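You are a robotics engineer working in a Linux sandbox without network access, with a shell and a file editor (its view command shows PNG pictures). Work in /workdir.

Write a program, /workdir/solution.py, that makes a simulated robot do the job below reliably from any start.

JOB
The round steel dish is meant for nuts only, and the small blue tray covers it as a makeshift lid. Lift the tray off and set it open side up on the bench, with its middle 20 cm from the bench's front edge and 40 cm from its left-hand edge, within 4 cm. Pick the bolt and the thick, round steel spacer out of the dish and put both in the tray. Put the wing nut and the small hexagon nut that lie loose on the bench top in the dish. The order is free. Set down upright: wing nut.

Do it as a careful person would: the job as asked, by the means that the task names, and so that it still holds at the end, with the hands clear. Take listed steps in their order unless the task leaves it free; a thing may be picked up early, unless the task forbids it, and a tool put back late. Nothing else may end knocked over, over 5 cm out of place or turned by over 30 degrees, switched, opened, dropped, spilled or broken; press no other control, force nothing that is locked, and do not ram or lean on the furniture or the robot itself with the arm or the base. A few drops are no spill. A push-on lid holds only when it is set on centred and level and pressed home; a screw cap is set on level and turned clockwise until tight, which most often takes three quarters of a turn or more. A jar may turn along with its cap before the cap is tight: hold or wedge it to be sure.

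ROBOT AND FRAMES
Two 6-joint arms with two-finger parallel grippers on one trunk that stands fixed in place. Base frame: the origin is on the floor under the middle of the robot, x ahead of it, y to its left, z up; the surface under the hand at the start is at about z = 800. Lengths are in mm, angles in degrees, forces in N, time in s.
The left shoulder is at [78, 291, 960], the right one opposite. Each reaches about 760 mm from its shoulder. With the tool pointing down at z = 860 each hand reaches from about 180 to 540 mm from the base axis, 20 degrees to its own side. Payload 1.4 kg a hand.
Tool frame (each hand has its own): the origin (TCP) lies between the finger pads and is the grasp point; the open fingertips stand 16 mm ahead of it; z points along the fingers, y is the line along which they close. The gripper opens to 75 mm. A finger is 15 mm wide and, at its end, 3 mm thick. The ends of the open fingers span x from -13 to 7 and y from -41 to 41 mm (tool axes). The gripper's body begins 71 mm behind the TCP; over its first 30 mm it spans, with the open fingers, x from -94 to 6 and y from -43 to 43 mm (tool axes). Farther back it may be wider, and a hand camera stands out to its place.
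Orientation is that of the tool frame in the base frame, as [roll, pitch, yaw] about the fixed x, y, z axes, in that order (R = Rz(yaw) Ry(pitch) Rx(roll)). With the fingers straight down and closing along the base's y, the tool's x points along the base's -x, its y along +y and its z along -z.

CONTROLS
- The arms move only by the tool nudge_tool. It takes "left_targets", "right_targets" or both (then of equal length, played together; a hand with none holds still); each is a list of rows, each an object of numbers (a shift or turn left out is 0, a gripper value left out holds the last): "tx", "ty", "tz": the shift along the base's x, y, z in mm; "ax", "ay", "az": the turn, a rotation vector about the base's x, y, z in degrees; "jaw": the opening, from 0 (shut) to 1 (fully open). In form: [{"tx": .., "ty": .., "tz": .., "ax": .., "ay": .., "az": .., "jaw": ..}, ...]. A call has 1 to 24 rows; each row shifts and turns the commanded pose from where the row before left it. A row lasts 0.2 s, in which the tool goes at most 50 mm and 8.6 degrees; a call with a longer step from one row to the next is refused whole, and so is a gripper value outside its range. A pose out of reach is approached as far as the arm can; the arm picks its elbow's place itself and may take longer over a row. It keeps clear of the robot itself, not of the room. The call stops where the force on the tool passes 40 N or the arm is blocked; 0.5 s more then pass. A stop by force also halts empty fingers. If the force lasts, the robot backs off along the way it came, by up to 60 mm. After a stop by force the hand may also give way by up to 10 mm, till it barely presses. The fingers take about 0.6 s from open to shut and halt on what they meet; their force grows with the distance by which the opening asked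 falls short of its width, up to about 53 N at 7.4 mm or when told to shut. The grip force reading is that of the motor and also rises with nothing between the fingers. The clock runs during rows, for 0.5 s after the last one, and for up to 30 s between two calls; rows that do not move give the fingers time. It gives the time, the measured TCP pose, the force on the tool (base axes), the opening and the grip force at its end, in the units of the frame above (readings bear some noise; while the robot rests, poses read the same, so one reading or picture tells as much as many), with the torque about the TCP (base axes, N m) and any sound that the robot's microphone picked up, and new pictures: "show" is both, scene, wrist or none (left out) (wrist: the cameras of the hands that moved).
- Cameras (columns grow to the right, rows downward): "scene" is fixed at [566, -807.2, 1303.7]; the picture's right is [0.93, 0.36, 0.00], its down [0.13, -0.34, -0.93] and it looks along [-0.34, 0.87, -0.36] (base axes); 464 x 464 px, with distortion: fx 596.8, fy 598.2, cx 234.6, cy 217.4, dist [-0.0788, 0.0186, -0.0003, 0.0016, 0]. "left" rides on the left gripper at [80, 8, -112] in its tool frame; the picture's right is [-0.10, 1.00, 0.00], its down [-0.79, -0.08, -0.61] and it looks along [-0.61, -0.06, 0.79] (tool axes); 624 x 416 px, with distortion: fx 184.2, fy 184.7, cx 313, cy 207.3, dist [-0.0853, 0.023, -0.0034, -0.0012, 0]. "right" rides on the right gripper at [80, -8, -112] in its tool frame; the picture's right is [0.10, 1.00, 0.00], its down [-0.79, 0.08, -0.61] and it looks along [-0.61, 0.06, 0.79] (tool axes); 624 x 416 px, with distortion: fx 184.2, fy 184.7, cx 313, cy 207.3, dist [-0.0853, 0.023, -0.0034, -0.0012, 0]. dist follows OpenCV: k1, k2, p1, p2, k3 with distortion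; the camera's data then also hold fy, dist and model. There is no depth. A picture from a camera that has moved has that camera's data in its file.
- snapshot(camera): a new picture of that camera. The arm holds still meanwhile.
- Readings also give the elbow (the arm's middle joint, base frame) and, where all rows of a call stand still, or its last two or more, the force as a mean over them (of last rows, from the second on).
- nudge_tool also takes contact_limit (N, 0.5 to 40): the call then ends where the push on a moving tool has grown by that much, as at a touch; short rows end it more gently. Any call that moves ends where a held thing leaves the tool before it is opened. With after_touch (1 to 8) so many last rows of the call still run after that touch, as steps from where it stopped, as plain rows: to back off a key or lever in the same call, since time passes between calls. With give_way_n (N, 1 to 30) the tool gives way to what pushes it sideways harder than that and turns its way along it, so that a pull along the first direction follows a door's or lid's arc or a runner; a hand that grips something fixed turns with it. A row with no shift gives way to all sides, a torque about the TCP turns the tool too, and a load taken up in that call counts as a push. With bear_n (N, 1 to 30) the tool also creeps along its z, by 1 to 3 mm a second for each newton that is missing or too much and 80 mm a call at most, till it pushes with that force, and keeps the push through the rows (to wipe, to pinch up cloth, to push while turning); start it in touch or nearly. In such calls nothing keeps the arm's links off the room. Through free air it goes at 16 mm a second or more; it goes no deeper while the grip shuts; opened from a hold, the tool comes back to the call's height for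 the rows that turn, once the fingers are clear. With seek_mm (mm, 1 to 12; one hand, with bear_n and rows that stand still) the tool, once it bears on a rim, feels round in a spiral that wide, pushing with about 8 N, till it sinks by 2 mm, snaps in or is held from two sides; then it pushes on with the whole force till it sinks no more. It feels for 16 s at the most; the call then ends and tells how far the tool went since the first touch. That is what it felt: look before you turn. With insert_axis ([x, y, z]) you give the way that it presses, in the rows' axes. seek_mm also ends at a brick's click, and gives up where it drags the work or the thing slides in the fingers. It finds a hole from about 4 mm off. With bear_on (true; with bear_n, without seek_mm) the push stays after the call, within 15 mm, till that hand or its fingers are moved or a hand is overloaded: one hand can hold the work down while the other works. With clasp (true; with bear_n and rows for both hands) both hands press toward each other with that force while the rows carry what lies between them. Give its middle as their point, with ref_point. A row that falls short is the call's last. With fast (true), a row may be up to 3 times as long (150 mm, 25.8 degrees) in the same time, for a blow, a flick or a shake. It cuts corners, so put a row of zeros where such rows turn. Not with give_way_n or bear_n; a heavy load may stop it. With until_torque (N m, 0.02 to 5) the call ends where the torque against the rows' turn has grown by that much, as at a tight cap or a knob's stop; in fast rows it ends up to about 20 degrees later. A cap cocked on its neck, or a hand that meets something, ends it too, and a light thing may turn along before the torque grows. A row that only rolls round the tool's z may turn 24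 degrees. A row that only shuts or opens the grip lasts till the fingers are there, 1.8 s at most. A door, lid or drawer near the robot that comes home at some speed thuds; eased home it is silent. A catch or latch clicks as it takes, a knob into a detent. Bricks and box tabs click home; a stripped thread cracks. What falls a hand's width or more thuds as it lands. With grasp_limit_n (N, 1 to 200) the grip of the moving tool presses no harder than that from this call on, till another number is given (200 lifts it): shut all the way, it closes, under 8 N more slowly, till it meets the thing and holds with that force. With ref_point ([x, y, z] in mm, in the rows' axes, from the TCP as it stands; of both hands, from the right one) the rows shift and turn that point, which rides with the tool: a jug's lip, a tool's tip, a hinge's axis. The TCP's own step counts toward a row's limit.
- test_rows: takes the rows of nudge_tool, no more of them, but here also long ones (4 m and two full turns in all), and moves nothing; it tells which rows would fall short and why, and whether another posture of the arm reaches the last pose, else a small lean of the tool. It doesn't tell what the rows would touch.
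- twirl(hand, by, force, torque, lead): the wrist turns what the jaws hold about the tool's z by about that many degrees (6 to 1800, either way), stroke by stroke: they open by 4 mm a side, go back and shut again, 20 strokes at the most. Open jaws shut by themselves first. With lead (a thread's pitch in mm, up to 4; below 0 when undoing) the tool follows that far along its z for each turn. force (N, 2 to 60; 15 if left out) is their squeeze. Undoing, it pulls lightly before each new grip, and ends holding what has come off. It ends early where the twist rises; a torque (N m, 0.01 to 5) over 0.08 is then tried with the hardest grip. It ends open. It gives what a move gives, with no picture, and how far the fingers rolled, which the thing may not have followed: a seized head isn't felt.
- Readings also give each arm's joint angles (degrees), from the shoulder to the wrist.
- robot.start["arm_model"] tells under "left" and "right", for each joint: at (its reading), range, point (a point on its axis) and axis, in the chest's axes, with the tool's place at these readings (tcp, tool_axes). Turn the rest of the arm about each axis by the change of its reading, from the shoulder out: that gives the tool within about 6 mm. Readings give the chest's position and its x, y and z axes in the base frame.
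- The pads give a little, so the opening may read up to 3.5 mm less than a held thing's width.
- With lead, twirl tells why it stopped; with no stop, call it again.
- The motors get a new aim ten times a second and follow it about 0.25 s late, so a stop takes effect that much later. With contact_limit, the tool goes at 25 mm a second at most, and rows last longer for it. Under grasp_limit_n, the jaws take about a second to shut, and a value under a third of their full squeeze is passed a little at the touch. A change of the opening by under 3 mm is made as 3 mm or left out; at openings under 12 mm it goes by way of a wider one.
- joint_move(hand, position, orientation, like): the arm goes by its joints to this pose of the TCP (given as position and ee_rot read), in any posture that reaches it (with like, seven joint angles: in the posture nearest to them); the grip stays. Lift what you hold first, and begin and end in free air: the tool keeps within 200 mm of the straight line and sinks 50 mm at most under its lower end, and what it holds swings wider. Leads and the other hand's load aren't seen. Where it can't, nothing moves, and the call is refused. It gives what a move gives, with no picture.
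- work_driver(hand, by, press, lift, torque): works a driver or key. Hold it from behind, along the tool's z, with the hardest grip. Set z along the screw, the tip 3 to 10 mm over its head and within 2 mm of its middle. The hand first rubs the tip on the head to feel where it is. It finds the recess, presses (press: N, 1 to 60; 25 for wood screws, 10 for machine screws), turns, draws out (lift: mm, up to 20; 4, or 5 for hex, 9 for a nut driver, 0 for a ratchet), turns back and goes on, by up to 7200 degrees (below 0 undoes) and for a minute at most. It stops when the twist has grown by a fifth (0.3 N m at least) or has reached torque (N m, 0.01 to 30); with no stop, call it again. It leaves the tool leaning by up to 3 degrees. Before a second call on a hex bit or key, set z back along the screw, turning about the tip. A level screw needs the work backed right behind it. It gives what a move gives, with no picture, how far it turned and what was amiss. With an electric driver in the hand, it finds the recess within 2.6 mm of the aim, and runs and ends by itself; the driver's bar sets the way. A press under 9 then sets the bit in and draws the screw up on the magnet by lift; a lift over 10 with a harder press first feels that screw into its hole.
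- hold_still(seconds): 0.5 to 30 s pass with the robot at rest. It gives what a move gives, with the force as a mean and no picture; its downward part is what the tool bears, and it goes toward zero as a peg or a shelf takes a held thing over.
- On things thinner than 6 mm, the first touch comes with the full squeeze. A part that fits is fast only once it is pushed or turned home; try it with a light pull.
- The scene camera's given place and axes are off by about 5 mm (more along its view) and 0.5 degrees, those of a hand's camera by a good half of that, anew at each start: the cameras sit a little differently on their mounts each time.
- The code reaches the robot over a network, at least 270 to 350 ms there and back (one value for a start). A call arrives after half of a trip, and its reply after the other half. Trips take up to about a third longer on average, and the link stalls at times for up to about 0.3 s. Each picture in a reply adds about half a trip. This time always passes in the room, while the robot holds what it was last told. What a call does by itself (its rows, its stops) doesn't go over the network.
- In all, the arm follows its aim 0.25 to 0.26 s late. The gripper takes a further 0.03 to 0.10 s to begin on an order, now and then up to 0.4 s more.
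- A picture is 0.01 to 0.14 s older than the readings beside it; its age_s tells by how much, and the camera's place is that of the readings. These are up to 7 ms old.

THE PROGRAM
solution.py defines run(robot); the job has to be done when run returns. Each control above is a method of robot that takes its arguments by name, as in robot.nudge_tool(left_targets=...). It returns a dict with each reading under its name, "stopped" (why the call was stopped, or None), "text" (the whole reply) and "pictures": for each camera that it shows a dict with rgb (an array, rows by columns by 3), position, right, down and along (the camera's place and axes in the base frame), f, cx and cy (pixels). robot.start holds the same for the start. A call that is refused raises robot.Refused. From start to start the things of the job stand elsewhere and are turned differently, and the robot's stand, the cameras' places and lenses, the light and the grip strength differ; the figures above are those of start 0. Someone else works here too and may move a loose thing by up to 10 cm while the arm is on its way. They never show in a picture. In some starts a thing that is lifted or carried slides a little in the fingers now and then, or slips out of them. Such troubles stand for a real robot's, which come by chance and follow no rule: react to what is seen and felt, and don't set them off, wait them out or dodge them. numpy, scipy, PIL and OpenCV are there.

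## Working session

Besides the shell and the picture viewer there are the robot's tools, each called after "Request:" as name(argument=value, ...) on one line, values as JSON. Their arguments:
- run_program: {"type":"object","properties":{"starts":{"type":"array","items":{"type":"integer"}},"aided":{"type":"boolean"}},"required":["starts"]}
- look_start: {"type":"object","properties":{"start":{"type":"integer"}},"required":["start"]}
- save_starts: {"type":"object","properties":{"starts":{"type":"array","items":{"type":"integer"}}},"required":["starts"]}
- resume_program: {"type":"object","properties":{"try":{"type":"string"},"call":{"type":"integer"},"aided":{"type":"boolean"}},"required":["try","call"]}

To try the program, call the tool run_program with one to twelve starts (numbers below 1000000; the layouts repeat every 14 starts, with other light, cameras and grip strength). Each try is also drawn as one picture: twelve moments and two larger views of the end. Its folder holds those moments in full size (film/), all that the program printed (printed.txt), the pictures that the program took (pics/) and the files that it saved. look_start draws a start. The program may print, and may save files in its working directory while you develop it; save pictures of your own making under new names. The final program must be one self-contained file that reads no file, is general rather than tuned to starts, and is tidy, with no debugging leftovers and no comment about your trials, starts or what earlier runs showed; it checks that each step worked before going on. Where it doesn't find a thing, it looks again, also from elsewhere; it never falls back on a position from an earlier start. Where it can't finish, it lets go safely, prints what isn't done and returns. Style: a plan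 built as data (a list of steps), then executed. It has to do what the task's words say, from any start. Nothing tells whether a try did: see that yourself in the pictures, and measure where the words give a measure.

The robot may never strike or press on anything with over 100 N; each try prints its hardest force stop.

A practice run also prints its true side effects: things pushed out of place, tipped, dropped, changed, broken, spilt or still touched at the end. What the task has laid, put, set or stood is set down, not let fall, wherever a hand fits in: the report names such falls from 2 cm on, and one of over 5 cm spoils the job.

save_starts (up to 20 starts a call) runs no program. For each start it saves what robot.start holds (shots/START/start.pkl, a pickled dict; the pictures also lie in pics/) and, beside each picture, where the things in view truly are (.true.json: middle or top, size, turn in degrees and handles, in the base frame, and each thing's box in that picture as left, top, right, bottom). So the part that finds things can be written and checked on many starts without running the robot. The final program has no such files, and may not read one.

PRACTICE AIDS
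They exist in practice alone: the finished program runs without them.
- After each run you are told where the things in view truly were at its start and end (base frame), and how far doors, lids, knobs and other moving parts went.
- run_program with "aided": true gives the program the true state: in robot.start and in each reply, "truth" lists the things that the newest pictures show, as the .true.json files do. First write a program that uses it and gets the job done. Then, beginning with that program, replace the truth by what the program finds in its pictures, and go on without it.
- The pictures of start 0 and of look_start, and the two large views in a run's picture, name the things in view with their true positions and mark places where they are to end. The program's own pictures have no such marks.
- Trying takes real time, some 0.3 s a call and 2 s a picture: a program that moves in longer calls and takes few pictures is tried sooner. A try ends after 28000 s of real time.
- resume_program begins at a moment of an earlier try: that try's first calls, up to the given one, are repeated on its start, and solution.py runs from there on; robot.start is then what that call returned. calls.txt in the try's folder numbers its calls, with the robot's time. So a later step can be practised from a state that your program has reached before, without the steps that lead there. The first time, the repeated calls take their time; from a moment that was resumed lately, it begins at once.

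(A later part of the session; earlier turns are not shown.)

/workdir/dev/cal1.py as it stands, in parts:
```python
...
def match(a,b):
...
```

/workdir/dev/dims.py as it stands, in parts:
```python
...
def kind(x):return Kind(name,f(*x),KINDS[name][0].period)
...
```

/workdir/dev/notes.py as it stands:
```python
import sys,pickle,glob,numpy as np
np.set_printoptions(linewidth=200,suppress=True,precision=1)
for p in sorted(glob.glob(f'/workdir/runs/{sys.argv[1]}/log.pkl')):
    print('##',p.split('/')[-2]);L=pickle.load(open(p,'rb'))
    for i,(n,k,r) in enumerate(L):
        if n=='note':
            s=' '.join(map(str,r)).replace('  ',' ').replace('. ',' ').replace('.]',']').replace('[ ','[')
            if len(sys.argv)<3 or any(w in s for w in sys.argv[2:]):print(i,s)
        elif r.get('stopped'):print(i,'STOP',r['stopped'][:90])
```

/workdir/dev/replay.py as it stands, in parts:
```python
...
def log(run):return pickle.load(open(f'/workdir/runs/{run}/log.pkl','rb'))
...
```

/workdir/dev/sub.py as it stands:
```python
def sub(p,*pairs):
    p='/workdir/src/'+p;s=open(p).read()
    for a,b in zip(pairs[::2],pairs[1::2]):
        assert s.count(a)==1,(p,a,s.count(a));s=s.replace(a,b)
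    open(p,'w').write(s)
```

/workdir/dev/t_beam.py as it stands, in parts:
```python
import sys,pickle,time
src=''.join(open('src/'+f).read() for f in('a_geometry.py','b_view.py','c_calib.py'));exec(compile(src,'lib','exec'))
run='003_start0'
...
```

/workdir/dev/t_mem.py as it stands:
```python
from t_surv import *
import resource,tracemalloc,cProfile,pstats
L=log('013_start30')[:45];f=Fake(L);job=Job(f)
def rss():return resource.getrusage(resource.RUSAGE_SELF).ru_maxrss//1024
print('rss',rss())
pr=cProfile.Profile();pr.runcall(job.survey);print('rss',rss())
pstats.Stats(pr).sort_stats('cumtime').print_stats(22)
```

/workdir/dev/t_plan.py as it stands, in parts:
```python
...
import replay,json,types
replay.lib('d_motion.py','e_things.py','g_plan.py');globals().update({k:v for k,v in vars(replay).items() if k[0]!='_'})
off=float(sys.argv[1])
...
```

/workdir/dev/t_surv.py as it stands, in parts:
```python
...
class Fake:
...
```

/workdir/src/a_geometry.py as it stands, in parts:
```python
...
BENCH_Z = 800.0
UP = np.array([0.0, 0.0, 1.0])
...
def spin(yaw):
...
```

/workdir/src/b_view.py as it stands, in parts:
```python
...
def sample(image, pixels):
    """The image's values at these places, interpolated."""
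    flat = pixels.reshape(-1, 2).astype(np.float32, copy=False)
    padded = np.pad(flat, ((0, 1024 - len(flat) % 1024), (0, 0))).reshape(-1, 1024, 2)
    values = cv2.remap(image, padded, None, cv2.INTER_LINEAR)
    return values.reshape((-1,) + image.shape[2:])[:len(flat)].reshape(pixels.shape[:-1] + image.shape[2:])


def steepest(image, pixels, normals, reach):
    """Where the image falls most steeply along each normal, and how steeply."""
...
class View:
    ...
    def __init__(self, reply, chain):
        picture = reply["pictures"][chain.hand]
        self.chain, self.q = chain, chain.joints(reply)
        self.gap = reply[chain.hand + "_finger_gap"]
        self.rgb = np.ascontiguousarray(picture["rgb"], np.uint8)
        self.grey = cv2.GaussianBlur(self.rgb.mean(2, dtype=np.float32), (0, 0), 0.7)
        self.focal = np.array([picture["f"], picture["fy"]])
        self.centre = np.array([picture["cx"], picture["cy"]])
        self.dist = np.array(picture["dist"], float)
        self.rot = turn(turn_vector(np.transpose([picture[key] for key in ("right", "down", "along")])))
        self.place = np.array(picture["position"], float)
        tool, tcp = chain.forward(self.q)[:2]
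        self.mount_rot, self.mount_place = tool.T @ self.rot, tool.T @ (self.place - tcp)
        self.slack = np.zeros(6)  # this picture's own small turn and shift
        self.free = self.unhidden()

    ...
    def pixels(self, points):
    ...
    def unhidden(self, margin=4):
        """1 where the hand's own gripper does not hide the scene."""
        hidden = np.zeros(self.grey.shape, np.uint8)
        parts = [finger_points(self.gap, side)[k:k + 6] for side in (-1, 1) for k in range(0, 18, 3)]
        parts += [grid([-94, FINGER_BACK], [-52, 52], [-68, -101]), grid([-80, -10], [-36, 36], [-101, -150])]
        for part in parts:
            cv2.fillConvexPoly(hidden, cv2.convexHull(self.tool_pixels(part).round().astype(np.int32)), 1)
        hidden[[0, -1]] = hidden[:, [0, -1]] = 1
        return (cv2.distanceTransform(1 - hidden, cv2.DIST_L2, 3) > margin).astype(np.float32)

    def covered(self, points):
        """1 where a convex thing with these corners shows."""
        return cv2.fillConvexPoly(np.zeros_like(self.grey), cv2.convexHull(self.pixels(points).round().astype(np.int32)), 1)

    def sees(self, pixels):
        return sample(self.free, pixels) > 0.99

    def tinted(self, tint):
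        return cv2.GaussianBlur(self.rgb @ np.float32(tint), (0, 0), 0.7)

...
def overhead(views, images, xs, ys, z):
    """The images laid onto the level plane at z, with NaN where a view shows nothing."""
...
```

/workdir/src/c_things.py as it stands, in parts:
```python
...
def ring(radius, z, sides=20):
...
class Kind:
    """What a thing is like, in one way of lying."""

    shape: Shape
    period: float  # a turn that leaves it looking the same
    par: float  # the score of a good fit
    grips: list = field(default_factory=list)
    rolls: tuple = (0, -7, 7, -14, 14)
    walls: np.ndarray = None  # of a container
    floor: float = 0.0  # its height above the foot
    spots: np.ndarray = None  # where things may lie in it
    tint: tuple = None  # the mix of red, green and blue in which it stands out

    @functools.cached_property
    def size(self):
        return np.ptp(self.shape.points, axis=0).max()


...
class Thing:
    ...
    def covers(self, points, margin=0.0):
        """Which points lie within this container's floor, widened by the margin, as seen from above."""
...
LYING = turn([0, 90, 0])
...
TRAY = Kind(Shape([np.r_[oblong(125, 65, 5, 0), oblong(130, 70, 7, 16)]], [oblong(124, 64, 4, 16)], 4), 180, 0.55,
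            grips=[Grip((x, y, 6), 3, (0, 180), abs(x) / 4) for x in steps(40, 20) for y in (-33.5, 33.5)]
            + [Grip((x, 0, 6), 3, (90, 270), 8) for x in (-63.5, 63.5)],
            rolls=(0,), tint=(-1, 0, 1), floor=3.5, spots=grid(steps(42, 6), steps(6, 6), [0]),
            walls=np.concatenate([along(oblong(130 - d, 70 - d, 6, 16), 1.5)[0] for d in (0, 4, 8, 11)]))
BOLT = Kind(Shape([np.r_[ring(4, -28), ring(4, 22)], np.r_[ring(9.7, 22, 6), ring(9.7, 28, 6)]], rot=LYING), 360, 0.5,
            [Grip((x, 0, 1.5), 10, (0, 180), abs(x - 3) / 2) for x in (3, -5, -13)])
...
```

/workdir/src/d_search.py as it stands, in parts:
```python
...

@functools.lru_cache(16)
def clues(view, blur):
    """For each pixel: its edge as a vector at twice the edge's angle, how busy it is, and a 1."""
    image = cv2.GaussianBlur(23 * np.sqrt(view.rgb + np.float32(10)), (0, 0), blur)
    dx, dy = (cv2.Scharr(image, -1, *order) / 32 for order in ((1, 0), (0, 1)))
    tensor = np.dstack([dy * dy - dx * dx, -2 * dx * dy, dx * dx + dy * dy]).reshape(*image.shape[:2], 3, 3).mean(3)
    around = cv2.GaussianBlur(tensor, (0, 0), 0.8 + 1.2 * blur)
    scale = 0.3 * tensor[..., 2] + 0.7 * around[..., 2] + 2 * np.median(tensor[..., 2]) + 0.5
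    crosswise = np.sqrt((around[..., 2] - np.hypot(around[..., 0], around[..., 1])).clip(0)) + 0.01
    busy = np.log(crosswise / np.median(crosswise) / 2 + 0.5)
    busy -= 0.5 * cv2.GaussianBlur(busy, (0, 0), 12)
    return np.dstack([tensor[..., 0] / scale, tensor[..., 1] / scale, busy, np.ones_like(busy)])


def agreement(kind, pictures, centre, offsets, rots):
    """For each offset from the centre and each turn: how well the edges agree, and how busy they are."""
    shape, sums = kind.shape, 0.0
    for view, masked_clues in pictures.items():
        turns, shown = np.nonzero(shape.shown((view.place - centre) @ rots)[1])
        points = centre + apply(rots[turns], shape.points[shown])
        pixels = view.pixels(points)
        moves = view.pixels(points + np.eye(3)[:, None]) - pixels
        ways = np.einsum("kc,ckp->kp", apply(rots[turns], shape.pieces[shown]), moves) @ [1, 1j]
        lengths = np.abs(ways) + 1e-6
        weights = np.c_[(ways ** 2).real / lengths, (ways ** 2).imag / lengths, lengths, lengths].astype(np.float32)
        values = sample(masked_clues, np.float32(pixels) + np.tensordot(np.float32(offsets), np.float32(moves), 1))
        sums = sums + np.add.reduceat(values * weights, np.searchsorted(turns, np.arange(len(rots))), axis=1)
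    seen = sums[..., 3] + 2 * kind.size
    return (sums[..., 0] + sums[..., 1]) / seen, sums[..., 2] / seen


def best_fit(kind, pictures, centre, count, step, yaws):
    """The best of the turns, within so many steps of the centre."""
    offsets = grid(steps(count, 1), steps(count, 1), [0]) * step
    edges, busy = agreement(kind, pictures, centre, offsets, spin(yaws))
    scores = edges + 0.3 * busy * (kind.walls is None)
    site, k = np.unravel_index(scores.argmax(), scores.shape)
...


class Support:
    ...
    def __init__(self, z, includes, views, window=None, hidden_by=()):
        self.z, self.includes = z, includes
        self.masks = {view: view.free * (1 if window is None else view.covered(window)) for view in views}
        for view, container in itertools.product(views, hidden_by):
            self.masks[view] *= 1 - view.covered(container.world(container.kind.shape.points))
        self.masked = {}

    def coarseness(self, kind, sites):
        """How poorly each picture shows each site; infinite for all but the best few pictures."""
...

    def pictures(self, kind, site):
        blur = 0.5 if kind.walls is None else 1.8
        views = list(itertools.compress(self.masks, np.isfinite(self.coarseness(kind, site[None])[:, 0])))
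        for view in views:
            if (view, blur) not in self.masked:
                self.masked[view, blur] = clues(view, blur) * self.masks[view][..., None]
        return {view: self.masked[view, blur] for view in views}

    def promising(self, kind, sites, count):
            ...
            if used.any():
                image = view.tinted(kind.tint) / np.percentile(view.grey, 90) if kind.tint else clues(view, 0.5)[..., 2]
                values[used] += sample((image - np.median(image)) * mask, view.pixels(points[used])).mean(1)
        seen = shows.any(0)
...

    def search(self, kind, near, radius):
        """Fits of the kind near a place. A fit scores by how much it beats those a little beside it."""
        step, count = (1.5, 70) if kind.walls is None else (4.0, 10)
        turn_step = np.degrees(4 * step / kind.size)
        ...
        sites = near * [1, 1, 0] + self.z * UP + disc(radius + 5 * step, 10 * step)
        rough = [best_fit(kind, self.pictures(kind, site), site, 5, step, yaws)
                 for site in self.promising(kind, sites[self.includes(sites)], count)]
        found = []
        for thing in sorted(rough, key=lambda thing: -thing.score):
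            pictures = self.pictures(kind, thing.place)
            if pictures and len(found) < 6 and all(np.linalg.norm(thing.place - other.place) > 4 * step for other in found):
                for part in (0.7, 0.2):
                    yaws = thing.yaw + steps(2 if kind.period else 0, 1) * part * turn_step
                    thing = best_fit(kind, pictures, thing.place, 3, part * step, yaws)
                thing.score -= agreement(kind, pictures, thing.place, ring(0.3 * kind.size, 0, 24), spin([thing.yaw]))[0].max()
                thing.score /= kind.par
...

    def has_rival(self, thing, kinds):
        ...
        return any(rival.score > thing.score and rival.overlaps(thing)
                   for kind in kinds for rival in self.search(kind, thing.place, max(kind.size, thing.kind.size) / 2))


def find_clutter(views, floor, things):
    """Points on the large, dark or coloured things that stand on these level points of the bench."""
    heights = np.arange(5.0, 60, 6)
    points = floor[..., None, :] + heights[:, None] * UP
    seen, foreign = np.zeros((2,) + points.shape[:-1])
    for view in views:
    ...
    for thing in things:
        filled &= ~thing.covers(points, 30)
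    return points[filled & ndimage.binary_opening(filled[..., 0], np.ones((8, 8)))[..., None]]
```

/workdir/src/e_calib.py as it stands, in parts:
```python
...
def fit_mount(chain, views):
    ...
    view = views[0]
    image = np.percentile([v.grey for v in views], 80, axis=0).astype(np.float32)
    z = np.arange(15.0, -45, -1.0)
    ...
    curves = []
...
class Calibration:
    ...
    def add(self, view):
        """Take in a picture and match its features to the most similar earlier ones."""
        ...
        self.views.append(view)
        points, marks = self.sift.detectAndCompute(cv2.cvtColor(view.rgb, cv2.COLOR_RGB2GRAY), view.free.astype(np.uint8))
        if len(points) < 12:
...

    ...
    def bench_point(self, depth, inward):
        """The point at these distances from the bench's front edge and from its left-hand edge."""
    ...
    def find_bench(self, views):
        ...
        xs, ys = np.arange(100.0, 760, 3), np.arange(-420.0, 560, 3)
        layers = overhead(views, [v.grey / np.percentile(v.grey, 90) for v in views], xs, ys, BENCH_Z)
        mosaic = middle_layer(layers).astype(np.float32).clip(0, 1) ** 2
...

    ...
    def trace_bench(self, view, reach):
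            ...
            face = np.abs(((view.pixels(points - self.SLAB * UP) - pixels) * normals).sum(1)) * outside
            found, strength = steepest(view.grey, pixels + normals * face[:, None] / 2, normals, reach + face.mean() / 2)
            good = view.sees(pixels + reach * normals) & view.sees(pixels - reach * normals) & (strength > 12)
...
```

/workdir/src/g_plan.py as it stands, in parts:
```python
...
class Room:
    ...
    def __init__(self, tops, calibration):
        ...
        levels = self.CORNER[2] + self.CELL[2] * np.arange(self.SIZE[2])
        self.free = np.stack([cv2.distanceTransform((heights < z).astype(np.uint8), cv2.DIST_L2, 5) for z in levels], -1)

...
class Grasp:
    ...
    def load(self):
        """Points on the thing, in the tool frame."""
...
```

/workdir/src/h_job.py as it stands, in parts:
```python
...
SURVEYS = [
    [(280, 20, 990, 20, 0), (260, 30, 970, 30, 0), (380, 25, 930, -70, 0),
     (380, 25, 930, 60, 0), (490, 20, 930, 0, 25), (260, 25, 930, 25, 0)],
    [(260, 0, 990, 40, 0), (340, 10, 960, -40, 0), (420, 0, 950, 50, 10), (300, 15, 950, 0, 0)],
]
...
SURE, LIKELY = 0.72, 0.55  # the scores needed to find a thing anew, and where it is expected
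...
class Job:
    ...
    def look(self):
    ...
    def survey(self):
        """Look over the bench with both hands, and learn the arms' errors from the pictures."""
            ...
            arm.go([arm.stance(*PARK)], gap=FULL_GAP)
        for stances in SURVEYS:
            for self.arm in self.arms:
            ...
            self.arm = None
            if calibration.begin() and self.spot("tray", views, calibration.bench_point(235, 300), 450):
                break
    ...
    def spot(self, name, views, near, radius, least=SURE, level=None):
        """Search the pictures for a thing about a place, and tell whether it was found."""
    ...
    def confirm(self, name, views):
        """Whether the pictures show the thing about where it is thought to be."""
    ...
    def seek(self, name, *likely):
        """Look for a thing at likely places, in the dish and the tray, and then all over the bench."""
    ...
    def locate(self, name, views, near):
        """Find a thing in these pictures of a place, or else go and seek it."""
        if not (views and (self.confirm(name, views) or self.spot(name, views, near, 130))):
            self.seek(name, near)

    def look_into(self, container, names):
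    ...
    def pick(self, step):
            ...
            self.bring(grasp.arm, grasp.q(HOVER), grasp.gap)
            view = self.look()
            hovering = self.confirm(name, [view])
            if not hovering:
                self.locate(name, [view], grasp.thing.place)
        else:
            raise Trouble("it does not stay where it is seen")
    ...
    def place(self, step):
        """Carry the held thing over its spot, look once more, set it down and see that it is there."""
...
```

```bash
cd /workdir/dev && sed -i "s/\[:45\]/[:50]/" t_mem.py && export OMP_NUM_THREADS=1 OPENBLAS_NUM_THREADS=1; python3 t_mem.py | cut -c1-130; python3 notes.py '013_*' NOT STOP
```

```text
rss 125
rss 646
         3042341 function calls (3039215 primitive calls) in 21.018 seconds

   Ordered by: cumulative time
   List reduced from 496 to 22 due to restriction <22>

   ncalls  tottime  percall  cumtime  percall filename:lineno(function)
        1    0.013    0.013   21.018   21.018 lib:1151(survey)
        3    0.000    0.000   15.585    5.195 lib:1202(spot)
       14    0.011    0.001   15.546    1.110 lib:533(search)
      502    0.094    0.000   12.613    0.025 lib:487(best_fit)
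      583    2.241    0.004   12.572    0.022 lib:470(agreement)
14463/11422    0.013    0.000    7.243    0.001 {built-in method builtins.any}
        3    0.000    0.000    7.227    2.409 lib:553(has_rival)
       36    0.000    0.000    7.227    0.201 lib:555(<genexpr>)
    11189    0.101    0.000    6.812    0.001 lib:186(sample)
    11189    5.468    0.000    5.468    0.000 {remap}
       12    0.019    0.002    2.133    0.178 lib:643(add)
    13369    0.351    0.000    2.130    0.000 lib:245(pixels)
    13829    1.116    0.000    1.855    0.000 lib:235(image_of)
      680    0.142    0.000    1.846    0.003 lib:514(pictures)
    62172    1.544    0.000    1.544    0.000 {method 'reduce' of 'numpy.ufunc' objects}
      694    0.071    0.000    1.369    0.002 lib:506(coarseness)
        1    0.051    0.051    1.116    1.116 lib:559(find_clutter)
        1    0.000    0.000    1.050    1.050 lib:809(begin)
       12    0.998    0.083    0.998    0.083 {method 'detectAndCompute' of 'cv2.Feature2D' objects}
     2092    0.925    0.000    0.925    0.000 {method 'reduceat' of 'numpy.ufunc' objects}
       14    0.061    0.004    0.899    0.064 lib:522(promising)


## 013_start30
131 spot wing nut n1 r18 NOT near [317 159 800] 0.1s
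132 spot wing nut n1 r18 NOT near [317 159 800] 0.1s
133 spot wing nut n1 r130 NOT near [317 159 800] 0.7s
## 013_start32
## 013_start33
41 spot tray n12 r450 NOT near [474 -46 800] 2.3s
## 013_start34
## 013_start36
## 013_start37
## 013_start38
## 013_start39
## 013_start40
## 013_start41
90 spot spacer n1 r18 NOT near [555 38 814] 0.1s
91 spot spacer n1 r18 NOT near [555 38 814] 0.0s
```

```bash
cd /workdir/dev && python3 - <<'EOF'
from sub import sub
sub('b_view.py','''        self.grey = cv2.GaussianBlur(self.rgb.mean(2, dtype=np.float32), (0, 0), 0.7)
''','''        self.white = np.percentile(self.rgb.mean(2), 90)
''',
"hidden = np.zeros(self.grey.shape, np.uint8)","hidden = np.zeros(self.rgb.shape[:2], np.uint8)",
"> margin).astype(np.float32)","> margin).astype(np.uint8)",
"np.zeros_like(self.grey)","np.zeros_like(self.free)",
"sample(self.free, pixels) > 0.99","sample(self.free, pixels) > 0",
'''    def tinted(self, tint):
''','''    def tinted(self, tint=(0.33, 0.34, 0.33)):
        """A mix of red, green and blue; by default the brightness."""
''',
'''    flat = pixels.reshape(-1, 2).astype(np.float32, copy=False)
    padded = np.pad(flat, ((0, 1024 - len(flat) % 1024), (0, 0))).reshape(-1, 1024, 2)
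    values = cv2.remap(image, padded, None, cv2.INTER_LINEAR)
    return values.reshape((-1,) + image.shape[2:])[:len(flat)].reshape(pixels.shape[:-1] + image.shape[2:])
''','''    count = pixels.size // 2
    padded = np.zeros((count // 1024 + 1, 1024, 2), np.float32)
    padded.reshape(-1, 2)[:count] = pixels.reshape(-1, 2)
    values = cv2.remap(image, padded, None, cv2.INTER_LINEAR)
    return values.reshape((-1,) + image.shape[2:])[:count].reshape(pixels.shape[:-1] + image.shape[2:])
''')
sub('e_calib.py',"np.percentile([v.grey for v in views], 80, axis=0)","np.percentile([v.tinted() for v in views], 80, axis=0)",
"view.free.astype(np.uint8)","view.free","[v.grey / np.percentile(v.grey, 90) for v in views]","(view.tinted() / view.white for view in views)",
"steepest(view.grey,","steepest(view.tinted(),")
sub('b_view.py',"self.white = np.percentile(self.rgb.mean(2), 90)","self.white = float(np.percentile(self.rgb.mean(2), 90))")
sub('c_things.py',"ring(9.7, 28, 6)]], rot=LYING)","ring(9.7, 28, 6)]], (), 2, LYING)")
sub('d_search.py',"lru_cache(16)","lru_cache(12)",
'''def agreement(kind, pictures, centre, offsets, rots):''','''def agreement(kind, masks, centre, offsets, rots):''',
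"for view, masked_clues in pictures.items():","for view, mask in masks.items():",
'''        values = sample(masked_clues, np.float32(pixels) + np.tensordot(np.float32(offsets), np.float32(moves), 1))
        sums = sums + np.add.reduceat(values * weights, np.searchsorted(turns, np.arange(len(rots))), axis=1)
''','''        moves = np.tensordot(np.float32(offsets), np.float32(moves), 1)
        reach = np.abs(moves).max() + 2
        left, top, right, bottom = np.r_[pixels.min(0) - reach, pixels.max(0) + reach].clip(0, None).astype(int)
        patch = clues(view, kind.blur)[top:bottom, left:right] * mask[top:bottom, left:right, None]
        values = sample(patch, moves + np.float32(pixels - [left, top]))
        values *= weights
        sums = sums + np.add.reduceat(values, np.searchsorted(turns, np.arange(len(rots))), axis=1)
''',
"def best_fit(kind, pictures,","def best_fit(kind, masks,","edges, busy = agreement(kind, pictures,","edges, busy = agreement(kind, masks,",
'''        self.masked = {}
''','',
'''    def pictures(self, kind, site):
        blur = 0.5 if kind.walls is None else 1.8
        views = list(itertools.compress(self.masks, np.isfinite(self.coarseness(kind, site[None])[:, 0])))
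        for view in views:
            if (view, blur) not in self.masked:
                self.masked[view, blur] = clues(view, blur) * self.masks[view][..., None]
        return {view: self.masked[view, blur] for view in views}
''','''    def best_masks(self, kind, site):
        return dict(itertools.compress(self.masks.items(), np.isfinite(self.coarseness(kind, site[None])[:, 0])))
''',
"view.tinted(kind.tint) / np.percentile(view.grey, 90) if kind.tint else clues(view, 0.5)[..., 2]","view.tinted(kind.tint) / view.white if kind.tint else clues(view, kind.blur)[..., 2]",
"def search(self, kind, near, radius):","def search(self, kind, near, radius, tiles=70):",
"step, count = (1.5, 70) if kind.walls is None else (4.0, 10)","step, tiles = (1.5, tiles) if kind.walls is None else (4.0, tiles // 6)",
"self.pictures(kind, site), site","self.best_masks(kind, site), site","sites[self.includes(sites)], count)]","sites[self.includes(sites)], tiles)]",
'''            pictures = self.pictures(kind, thing.place)
            if pictures and''','''            masks = self.best_masks(kind, thing.place)
            if masks and''',"best_fit(kind, pictures, thing.place","best_fit(kind, masks, thing.place","agreement(kind, pictures, thing.place","agreement(kind, masks, thing.place",
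"max(kind.size, thing.kind.size) / 2))","max(kind.size, thing.kind.size) / 2, 6))",
'''    heights = np.arange(5.0, 60, 6)
    points = floor[..., None, :] + heights[:, None] * UP
''','''    points = floor[..., None, :] + np.arange(5.0, 50, 6)[:, None] * UP
''',"filled &= ~thing.covers(points, 30)","filled[thing.covers(floor, 30)] = False")
sub('c_things.py','''    @functools.cached_property
    def size(self):''','''    @property
    def blur(self):
        return 0.5 if self.walls is None else 1.8

    @functools.cached_property
    def size(self):''')
sub('h_job.py','''        """Find a thing in these pictures of a place, or else go and seek it."""
        if not (views and (self.confirm(name, views) or self.spot(name, views, near, 130))):
            self.seek(name, near)
''','''        """Find a thing in these pictures of a place, or else go and seek it. Tells whether it had stayed put."""
        if views and self.confirm(name, views):
            return True
        if not (views and self.spot(name, views, near, 130)):
            self.seek(name, near)
        return False
''','''            view = self.look()
            hovering = self.confirm(name, [view])
            if not hovering:
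                self.locate(name, [view], grasp.thing.place)
''','''            hovering = self.locate(name, [self.look()], grasp.thing.place)
''')
EOF
cat > t_mem.py <<'EOF'
from t_surv import *
import resource
L=log(sys.argv[1])[:75];f=Fake(L);job=Job(f)
def rss():return resource.getrusage(resource.RUSAGE_SELF).ru_maxrss//1024
def wrapf(o,n):
    g=getattr(o,n)
    def h(*a,**k):
        t=time.time();r=g(*a,**k);print(n,rss(),'%.1fs'%(time.time()-t),[(round(float(x.score),2),x.place.round()) for x in r][:3] if n=='search' and a[1] is TRAY else '');return r
    setattr(o,n,h)
wrapf(Job,'spot');wrapf(Calibration,'begin');wrapf(replay,'find_clutter');wrapf(Support,'search')
print('rss',rss());job.survey();print('rss',rss(),job.calibration.bench)
EOF
export OMP_NUM_THREADS=1 OPENBLAS_NUM_THREADS=1; python3 t_mem.py 013_start33 | cut -c1-200
```

```text
rss 129
begin 191 0.9s 
search 235 1.5s [(0.15, array([491.,   1., 800.])), (0.03, array([498., -33., 800.])), (0.15, array([507.,  31., 800.]))]
search 235 1.2s [(0.58, array([519.,   9., 842.])), (0.56, array([523.,   9., 842.])), (0.2, array([505.,  19., 842.]))]
spot 235 2.7s 
begin 235 1.0s 
search 235 1.2s [(0.0, array([532.,  14., 800.])), (0.15, array([494., -11., 800.])), (-0.14, array([558.,  -9., 800.]))]
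search 240 1.1s [(1.15, array([514.,  19., 842.])), (0.27, array([513., -14., 842.])), (0.33, array([527.,  20., 842.]))]
spot 240 2.4s 
search 259 4.1s 
search 259 0.7s 
search 259 1.4s 
search 294 0.8s 
search 294 0.1s 
search 294 0.1s 
spot 294 7.3s 
search 294 2.4s 
search 294 0.5s 
search 294 0.3s 
search 294 0.9s 
search 294 0.1s 
search 294 0.3s 
spot 294 4.5s 
find_clutter 294 1.1s 
rss 294 Thing(kind=None, place=array([241.79, 262.13, 800.  ]), yaw=np.float64(-0.19896655246322065), score=np.float32(0.9946532))
```

```bash
cd /workdir/dev && python3 - <<'EOF'
from sub import sub
sub('d_search.py',"busy, np.ones_like(busy)])","busy, np.ones_like(busy)]).astype(np.float16)",
"patch = clues(view, kind.blur)[top:bottom, left:right] * mask","patch = np.float32(clues(view, kind.blur)[top:bottom, left:right]) * mask",
"else clues(view, kind.blur)[..., 2]","else np.float32(clues(view, kind.blur)[..., 2])",
'''    edges, busy = agreement(kind, masks, centre, offsets, spin(yaws))
''','''    edges, busy = np.concatenate([agreement(kind, masks, centre, offsets, spin(yaws[k:k + 20]))
                                  for k in range(0, len(yaws), 20)], axis=2)
''')
sub('g_plan.py',"np.stack([cv2.distanceTransform((heights < z).astype(np.uint8), cv2.DIST_L2, 5) for z in levels], -1)",
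"np.stack([np.float16(cv2.distanceTransform(np.uint8(heights < z), cv2.DIST_L2, 5)) for z in levels], -1)")
sub('h_job.py',"for stances in SURVEYS:","for stances, least in zip(SURVEYS, (SURE, 0.4)):",'calibration.bench_point(235, 300), 450):','calibration.bench_point(235, 300), 450, least):')
sub('e_calib.py',"layers = overhead(views, (view.tinted() / view.white for view in views), xs, ys, BENCH_Z)","layers = overhead(views, (view.tinted() / view.white for view in views), xs, ys, BENCH_Z)")
EOF
export OMP_NUM_THREADS=1 OPENBLAS_NUM_THREADS=1; python3 t_mem.py 013_start30 | cut -c1-100 | grep -v search
cat > stats.py <<'EOF'
import sys,pickle,glob,re,numpy as np
np.set_printoptions(linewidth=200,suppress=True,precision=2)
S={};P={}
for pat in sys.argv[1:]:
  for p in sorted(glob.glob(f'/workdir/runs/{pat}/log.pkl')):
    run=p.split('/')[-2]
    for i,(n,k,r) in enumerate(pickle.load(open(p,'rb'))):
        if n!='note':continue
        if r[0]=='pick':P.setdefault(r[1],[]).append((r[-2],float(r[-1][5:]),run));continue
        m=re.match(r'spot (.*) n(\d+) r(\d+) ([\d.]+) k\d \[(.*?)\] (\S+)(?: err \[(.*?)\] (\S+))?',r[0])
        if m:S.setdefault((m[1],min(int(m[2]),3),round(float(m[5].split()[2]))),[]).append((float(m[4]),np.hypot(*map(float,m[7].split()[:2])) if m[7] else 0,abs(float(m[8] or 0)),run[9:]+':%d'%i))
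for k,v in sorted(S.items()):
    a=np.array([x[:3] for x in v]);print(k,len(v),'score',np.percentile(a[:,0],[0,10,50]),v[a[:,0].argmin()][3],'err',np.percentile(a[:,1],[50,90,100]),v[a[:,1].argmax()][3],'yaw',a[:,2].max())
for k,v in P.items():print(k,'gap',min(x[0] for x in v),max(x[0] for x in v),'cost',max(v,key=lambda x:x[1])[1:])
EOF
python3 stats.py '013_*'
```

```text
rss 125
begin 187 0.8s 
spot 213 2.7s 
spot 213 5.5s 
spot 213 2.0s 
find_clutter 227 0.9s 
rss 227 Thing(kind=None, place=array([241.54, 261.02, 800.  ]), yaw=np.float64(-0.2324531848683959),
('bolt', 1, 804) 10 score [0.78 0.8  0.91] 40:90 err [1.91 3.96 3.97] 37:84 yaw 3.0
('bolt', 1, 814) 10 score [0.66 0.69 0.96] 34:69 err [1.33 3.25 4.49] 41:71 yaw 3.0
('bolt', 2, 804) 10 score [0.89 0.93 1.1 ] 36:160 err [2.61 4.82 5.2 ] 32:152 yaw 2.0
('bolt', 2, 814) 10 score [0.78 0.95 1.03] 40:67 err [1.29 2.49 3.05] 38:67 yaw 3.0
('dish', 1, 800) 20 score [0.81 0.84 1.07] 30:122 err [1.9  5.87 6.96] 30:122 yaw 0.0
('dish', 2, 800) 20 score [1.02 1.11 1.29] 38:66 err [1.43 2.7  2.73] 32:158 yaw 0.0
('hexagon nut', 1, 800) 11 score [0.76 0.83 0.92] 40:112 err [1.81 2.7  3.  ] 40:112 yaw 5.0
('hexagon nut', 1, 814) 10 score [0.68 0.85 0.95] 33:159 err [1.06 3.75 3.75] 30:128 yaw 4.0
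('hexagon nut', 2, 814) 10 score [0.95 0.99 1.14] 40:167 err [1.18 2.44 2.77] 30:173 yaw 5.0
('hexagon nut', 3, 800) 10 score [0.97 0.98 1.23] 33:70 err [0.9  1.15 1.22] 41:43 yaw 4.0
('spacer', 1, 804) 10 score [0.64 0.75 0.94] 40:109 err [2.08 4.25 5.21] 36:109 yaw 0.0
('spacer', 1, 814) 11 score [0.77 0.82 1.02] 39:92 err [1.32 4.59 5.24] 41:95 yaw 0.0
('spacer', 2, 804) 10 score [0.92 0.97 1.07] 39:158 err [2.39 4.82 5.52] 32:153 yaw 0.0
('spacer', 2, 814) 10 score [0.78 0.92 1.06] 38:68 err [1.33 2.25 2.51] 41:68 yaw 0.0
('tray', 1, 800) 30 score [0.76 0.85 0.96] 33:87 err [1.63 3.41 3.8 ] 41:61 yaw 1.0
('tray', 1, 842) 10 score [0.88 1.   1.08] 39:46 err [1.99 2.98 3.35] 41:46 yaw 0.0
('tray', 2, 800) 10 score [0.76 0.85 0.96] 33:184 err [1.53 3.17 4.34] 32:151 yaw 1.0
('tray', 3, 842) 10 score [0.88 1.   1.08] 39:41 err [2.85 6.09 7.43] 39:41 yaw 1.0
('wing nut', 1, 800) 10 score [0.76 0.81 1.02] 41:137 err [1.1 1.8 3. ] 32:131 yaw 3.0
('wing nut', 1, 814) 10 score [0.69 0.81 0.98] 40:154 err [1.43 4.37 4.44] 37:150 yaw 2.0
('wing nut', 2, 800) 1 score [1.22 1.22 1.22] 30:138 err [1.14 1.14 1.14] 30:138 yaw 1.0
('wing nut', 2, 814) 10 score [0.76 0.84 0.99] 40:168 err [1.37 1.87 2.62] 30:174 yaw 2.0
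('wing nut', 3, 800) 10 score [0.9  1.09 1.23] 40:42 err [0.94 1.08 1.84] 41:42 yaw 4.0
tray gap 1.8 2.0 cost (23.0, '013_start36')
bolt gap 8.0 8.6 cost (28.0, '013_start41')
spacer gap 20.0 20.2 cost (58.0, '013_start41')
hexagon nut gap 15.0 15.4 cost (14.0, '013_start40')
wing nut gap 11.3 11.8 cost (35.0, '013_start41')
```

```bash
cd /workdir && python3 - <<'EOF'
import pickle,glob
for p in sorted(glob.glob('runs/0*/log.pkl')):
    L=pickle.load(open(p,'rb'));prev={}
    for i,x in enumerate(L):
        if len(x)!=3 or x[0]=='note' or not isinstance(x[2],dict):continue
        r=x[2]
        if r.get('stopped') and p>'runs/009':print(p,i,r['stopped'][:120])
        for t in r.get('truth',[]) or []:
            if 'centre' in t and t['name'] in('fuse tray','bolt','steel spacer','wing nut','nut') and t['tilt']>5 and abs(prev.get(t['name'],0)-t['tilt'])>4 and p>'runs/009':print(p,i,t['name'],t['centre'],t['tilt'],t['foot_top_z']);prev[t['name']]=t['tilt']
EOF
python3 dev/trace.py 010_start20 72 90 | cut -c1-200
```

```text
runs/009_start13/log.pkl 155 wing nut [563.0, 93.0, 865.0] 6 [854.0, 875.0]
runs/010_start20/log.pkl 78 stopped in row 8 (left hand): the held thing left the tool; the commanded pose is now the measured one
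runs/010_start20/log.pkl 101 bolt [400.0, -72.0, 866.0] 6 [857.0, 876.0]
runs/011_start24/log.pkl 56 fuse tray [455.0, 28.0, 843.0] 7 [827.0, 859.0]
runs/011_start24/log.pkl 125 steel spacer [456.0, -10.0, 822.0] 6 [814.0, 831.0]
runs/011_start25/log.pkl 118 fuse tray [476.0, 13.0, 845.0] 6 [829.0, 860.0]
runs/011_start25/log.pkl 134 fuse tray [507.0, -15.0, 859.0] 15 [833.0, 885.0]
runs/011_start25/log.pkl 139 fuse tray [345.0, 442.0, 964.0] 7 [947.0, 980.0]
runs/011_start25/log.pkl 249 steel spacer [437.0, 32.0, 825.0] 90 [810.0, 839.0]
runs/011_start26/log.pkl 85 bolt [390.0, -70.0, 862.0] 6 [852.0, 872.0]
runs/011_start27/log.pkl 162 wing nut [534.0, 170.0, 825.0] 7 [815.0, 836.0]
runs/013_start39/log.pkl 78 bolt [476.0, 39.0, 832.0] 10 [818.0, 846.0]
runs/013_start41/log.pkl 102 steel spacer [562.0, 97.0, 824.0] 13 [814.0, 834.0]
runs/013_start41/log.pkl 151 wing nut [546.0, 46.0, 825.0] 6 [815.0, 835.0]
72 note above [-0.2  0.3  4.3]
73 l 2 j None [367.1  86.  835.8] [179.   3.  93.] Fz 1.6 gap 30.2 0.1  
74 note down -1 [ 0.1 -0.  -0.1]
75 l 2 j None [367.   86.3 831.3] [179.   3.  93.] Fz 1.4 gap 30.2 0.0  
76 note down -5 [ 0.   0.3 -4.6]
77 l 1 j 0.0 [367.3  86.3 830.8] [179.   3.  93.] Fz 2.5 gap 8.5 53.8   <bolt (372, 90, 823, -91, 1)>
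78 l 8 j None [367.9  86.2 855.2] [179.   3.  93.] Fz -0.5 gap 0.0 40.5 stopped in row 8 (left hand): the held thing left the tool; the comman  <bolt (374, 89, 823, -92, 0)>
79 l 1 j 12 [368.   86.3 855.2] [179.   3.  93.] Fz -0.5 gap 12.0 0.1  
80 l 5 j None [367.3  87.2 882.8] [180.   2.  93.] Fz -2.8 gap 12.0 0.1  
81 l 6 j 75 [396.8  31.4 903.9] [-180.    4.  120.] Fz -2.7 gap 75.0 0.0  
82 snap left 
83 l 10 j 75 [435.2  82.1 903.2] [-177.    2.  179.] Fz 0.5 gap 75.0 0.1  
84 snap left 
85 note spot bolt 2 [371.9  97.6 800. ] 170
86 l 15 j 30 [371.8  86.9 863. ] [179.   3.  91.] Fz 2.6 gap 30.6 0.0  
87 snap left 
88 note spot bolt 1 [372.8  94.7 814. ] 15
89 l 1 j 30 [371.4  88.  854.5] [180.   2.  90.] Fz 0.4 gap 30.6 0.0  
```

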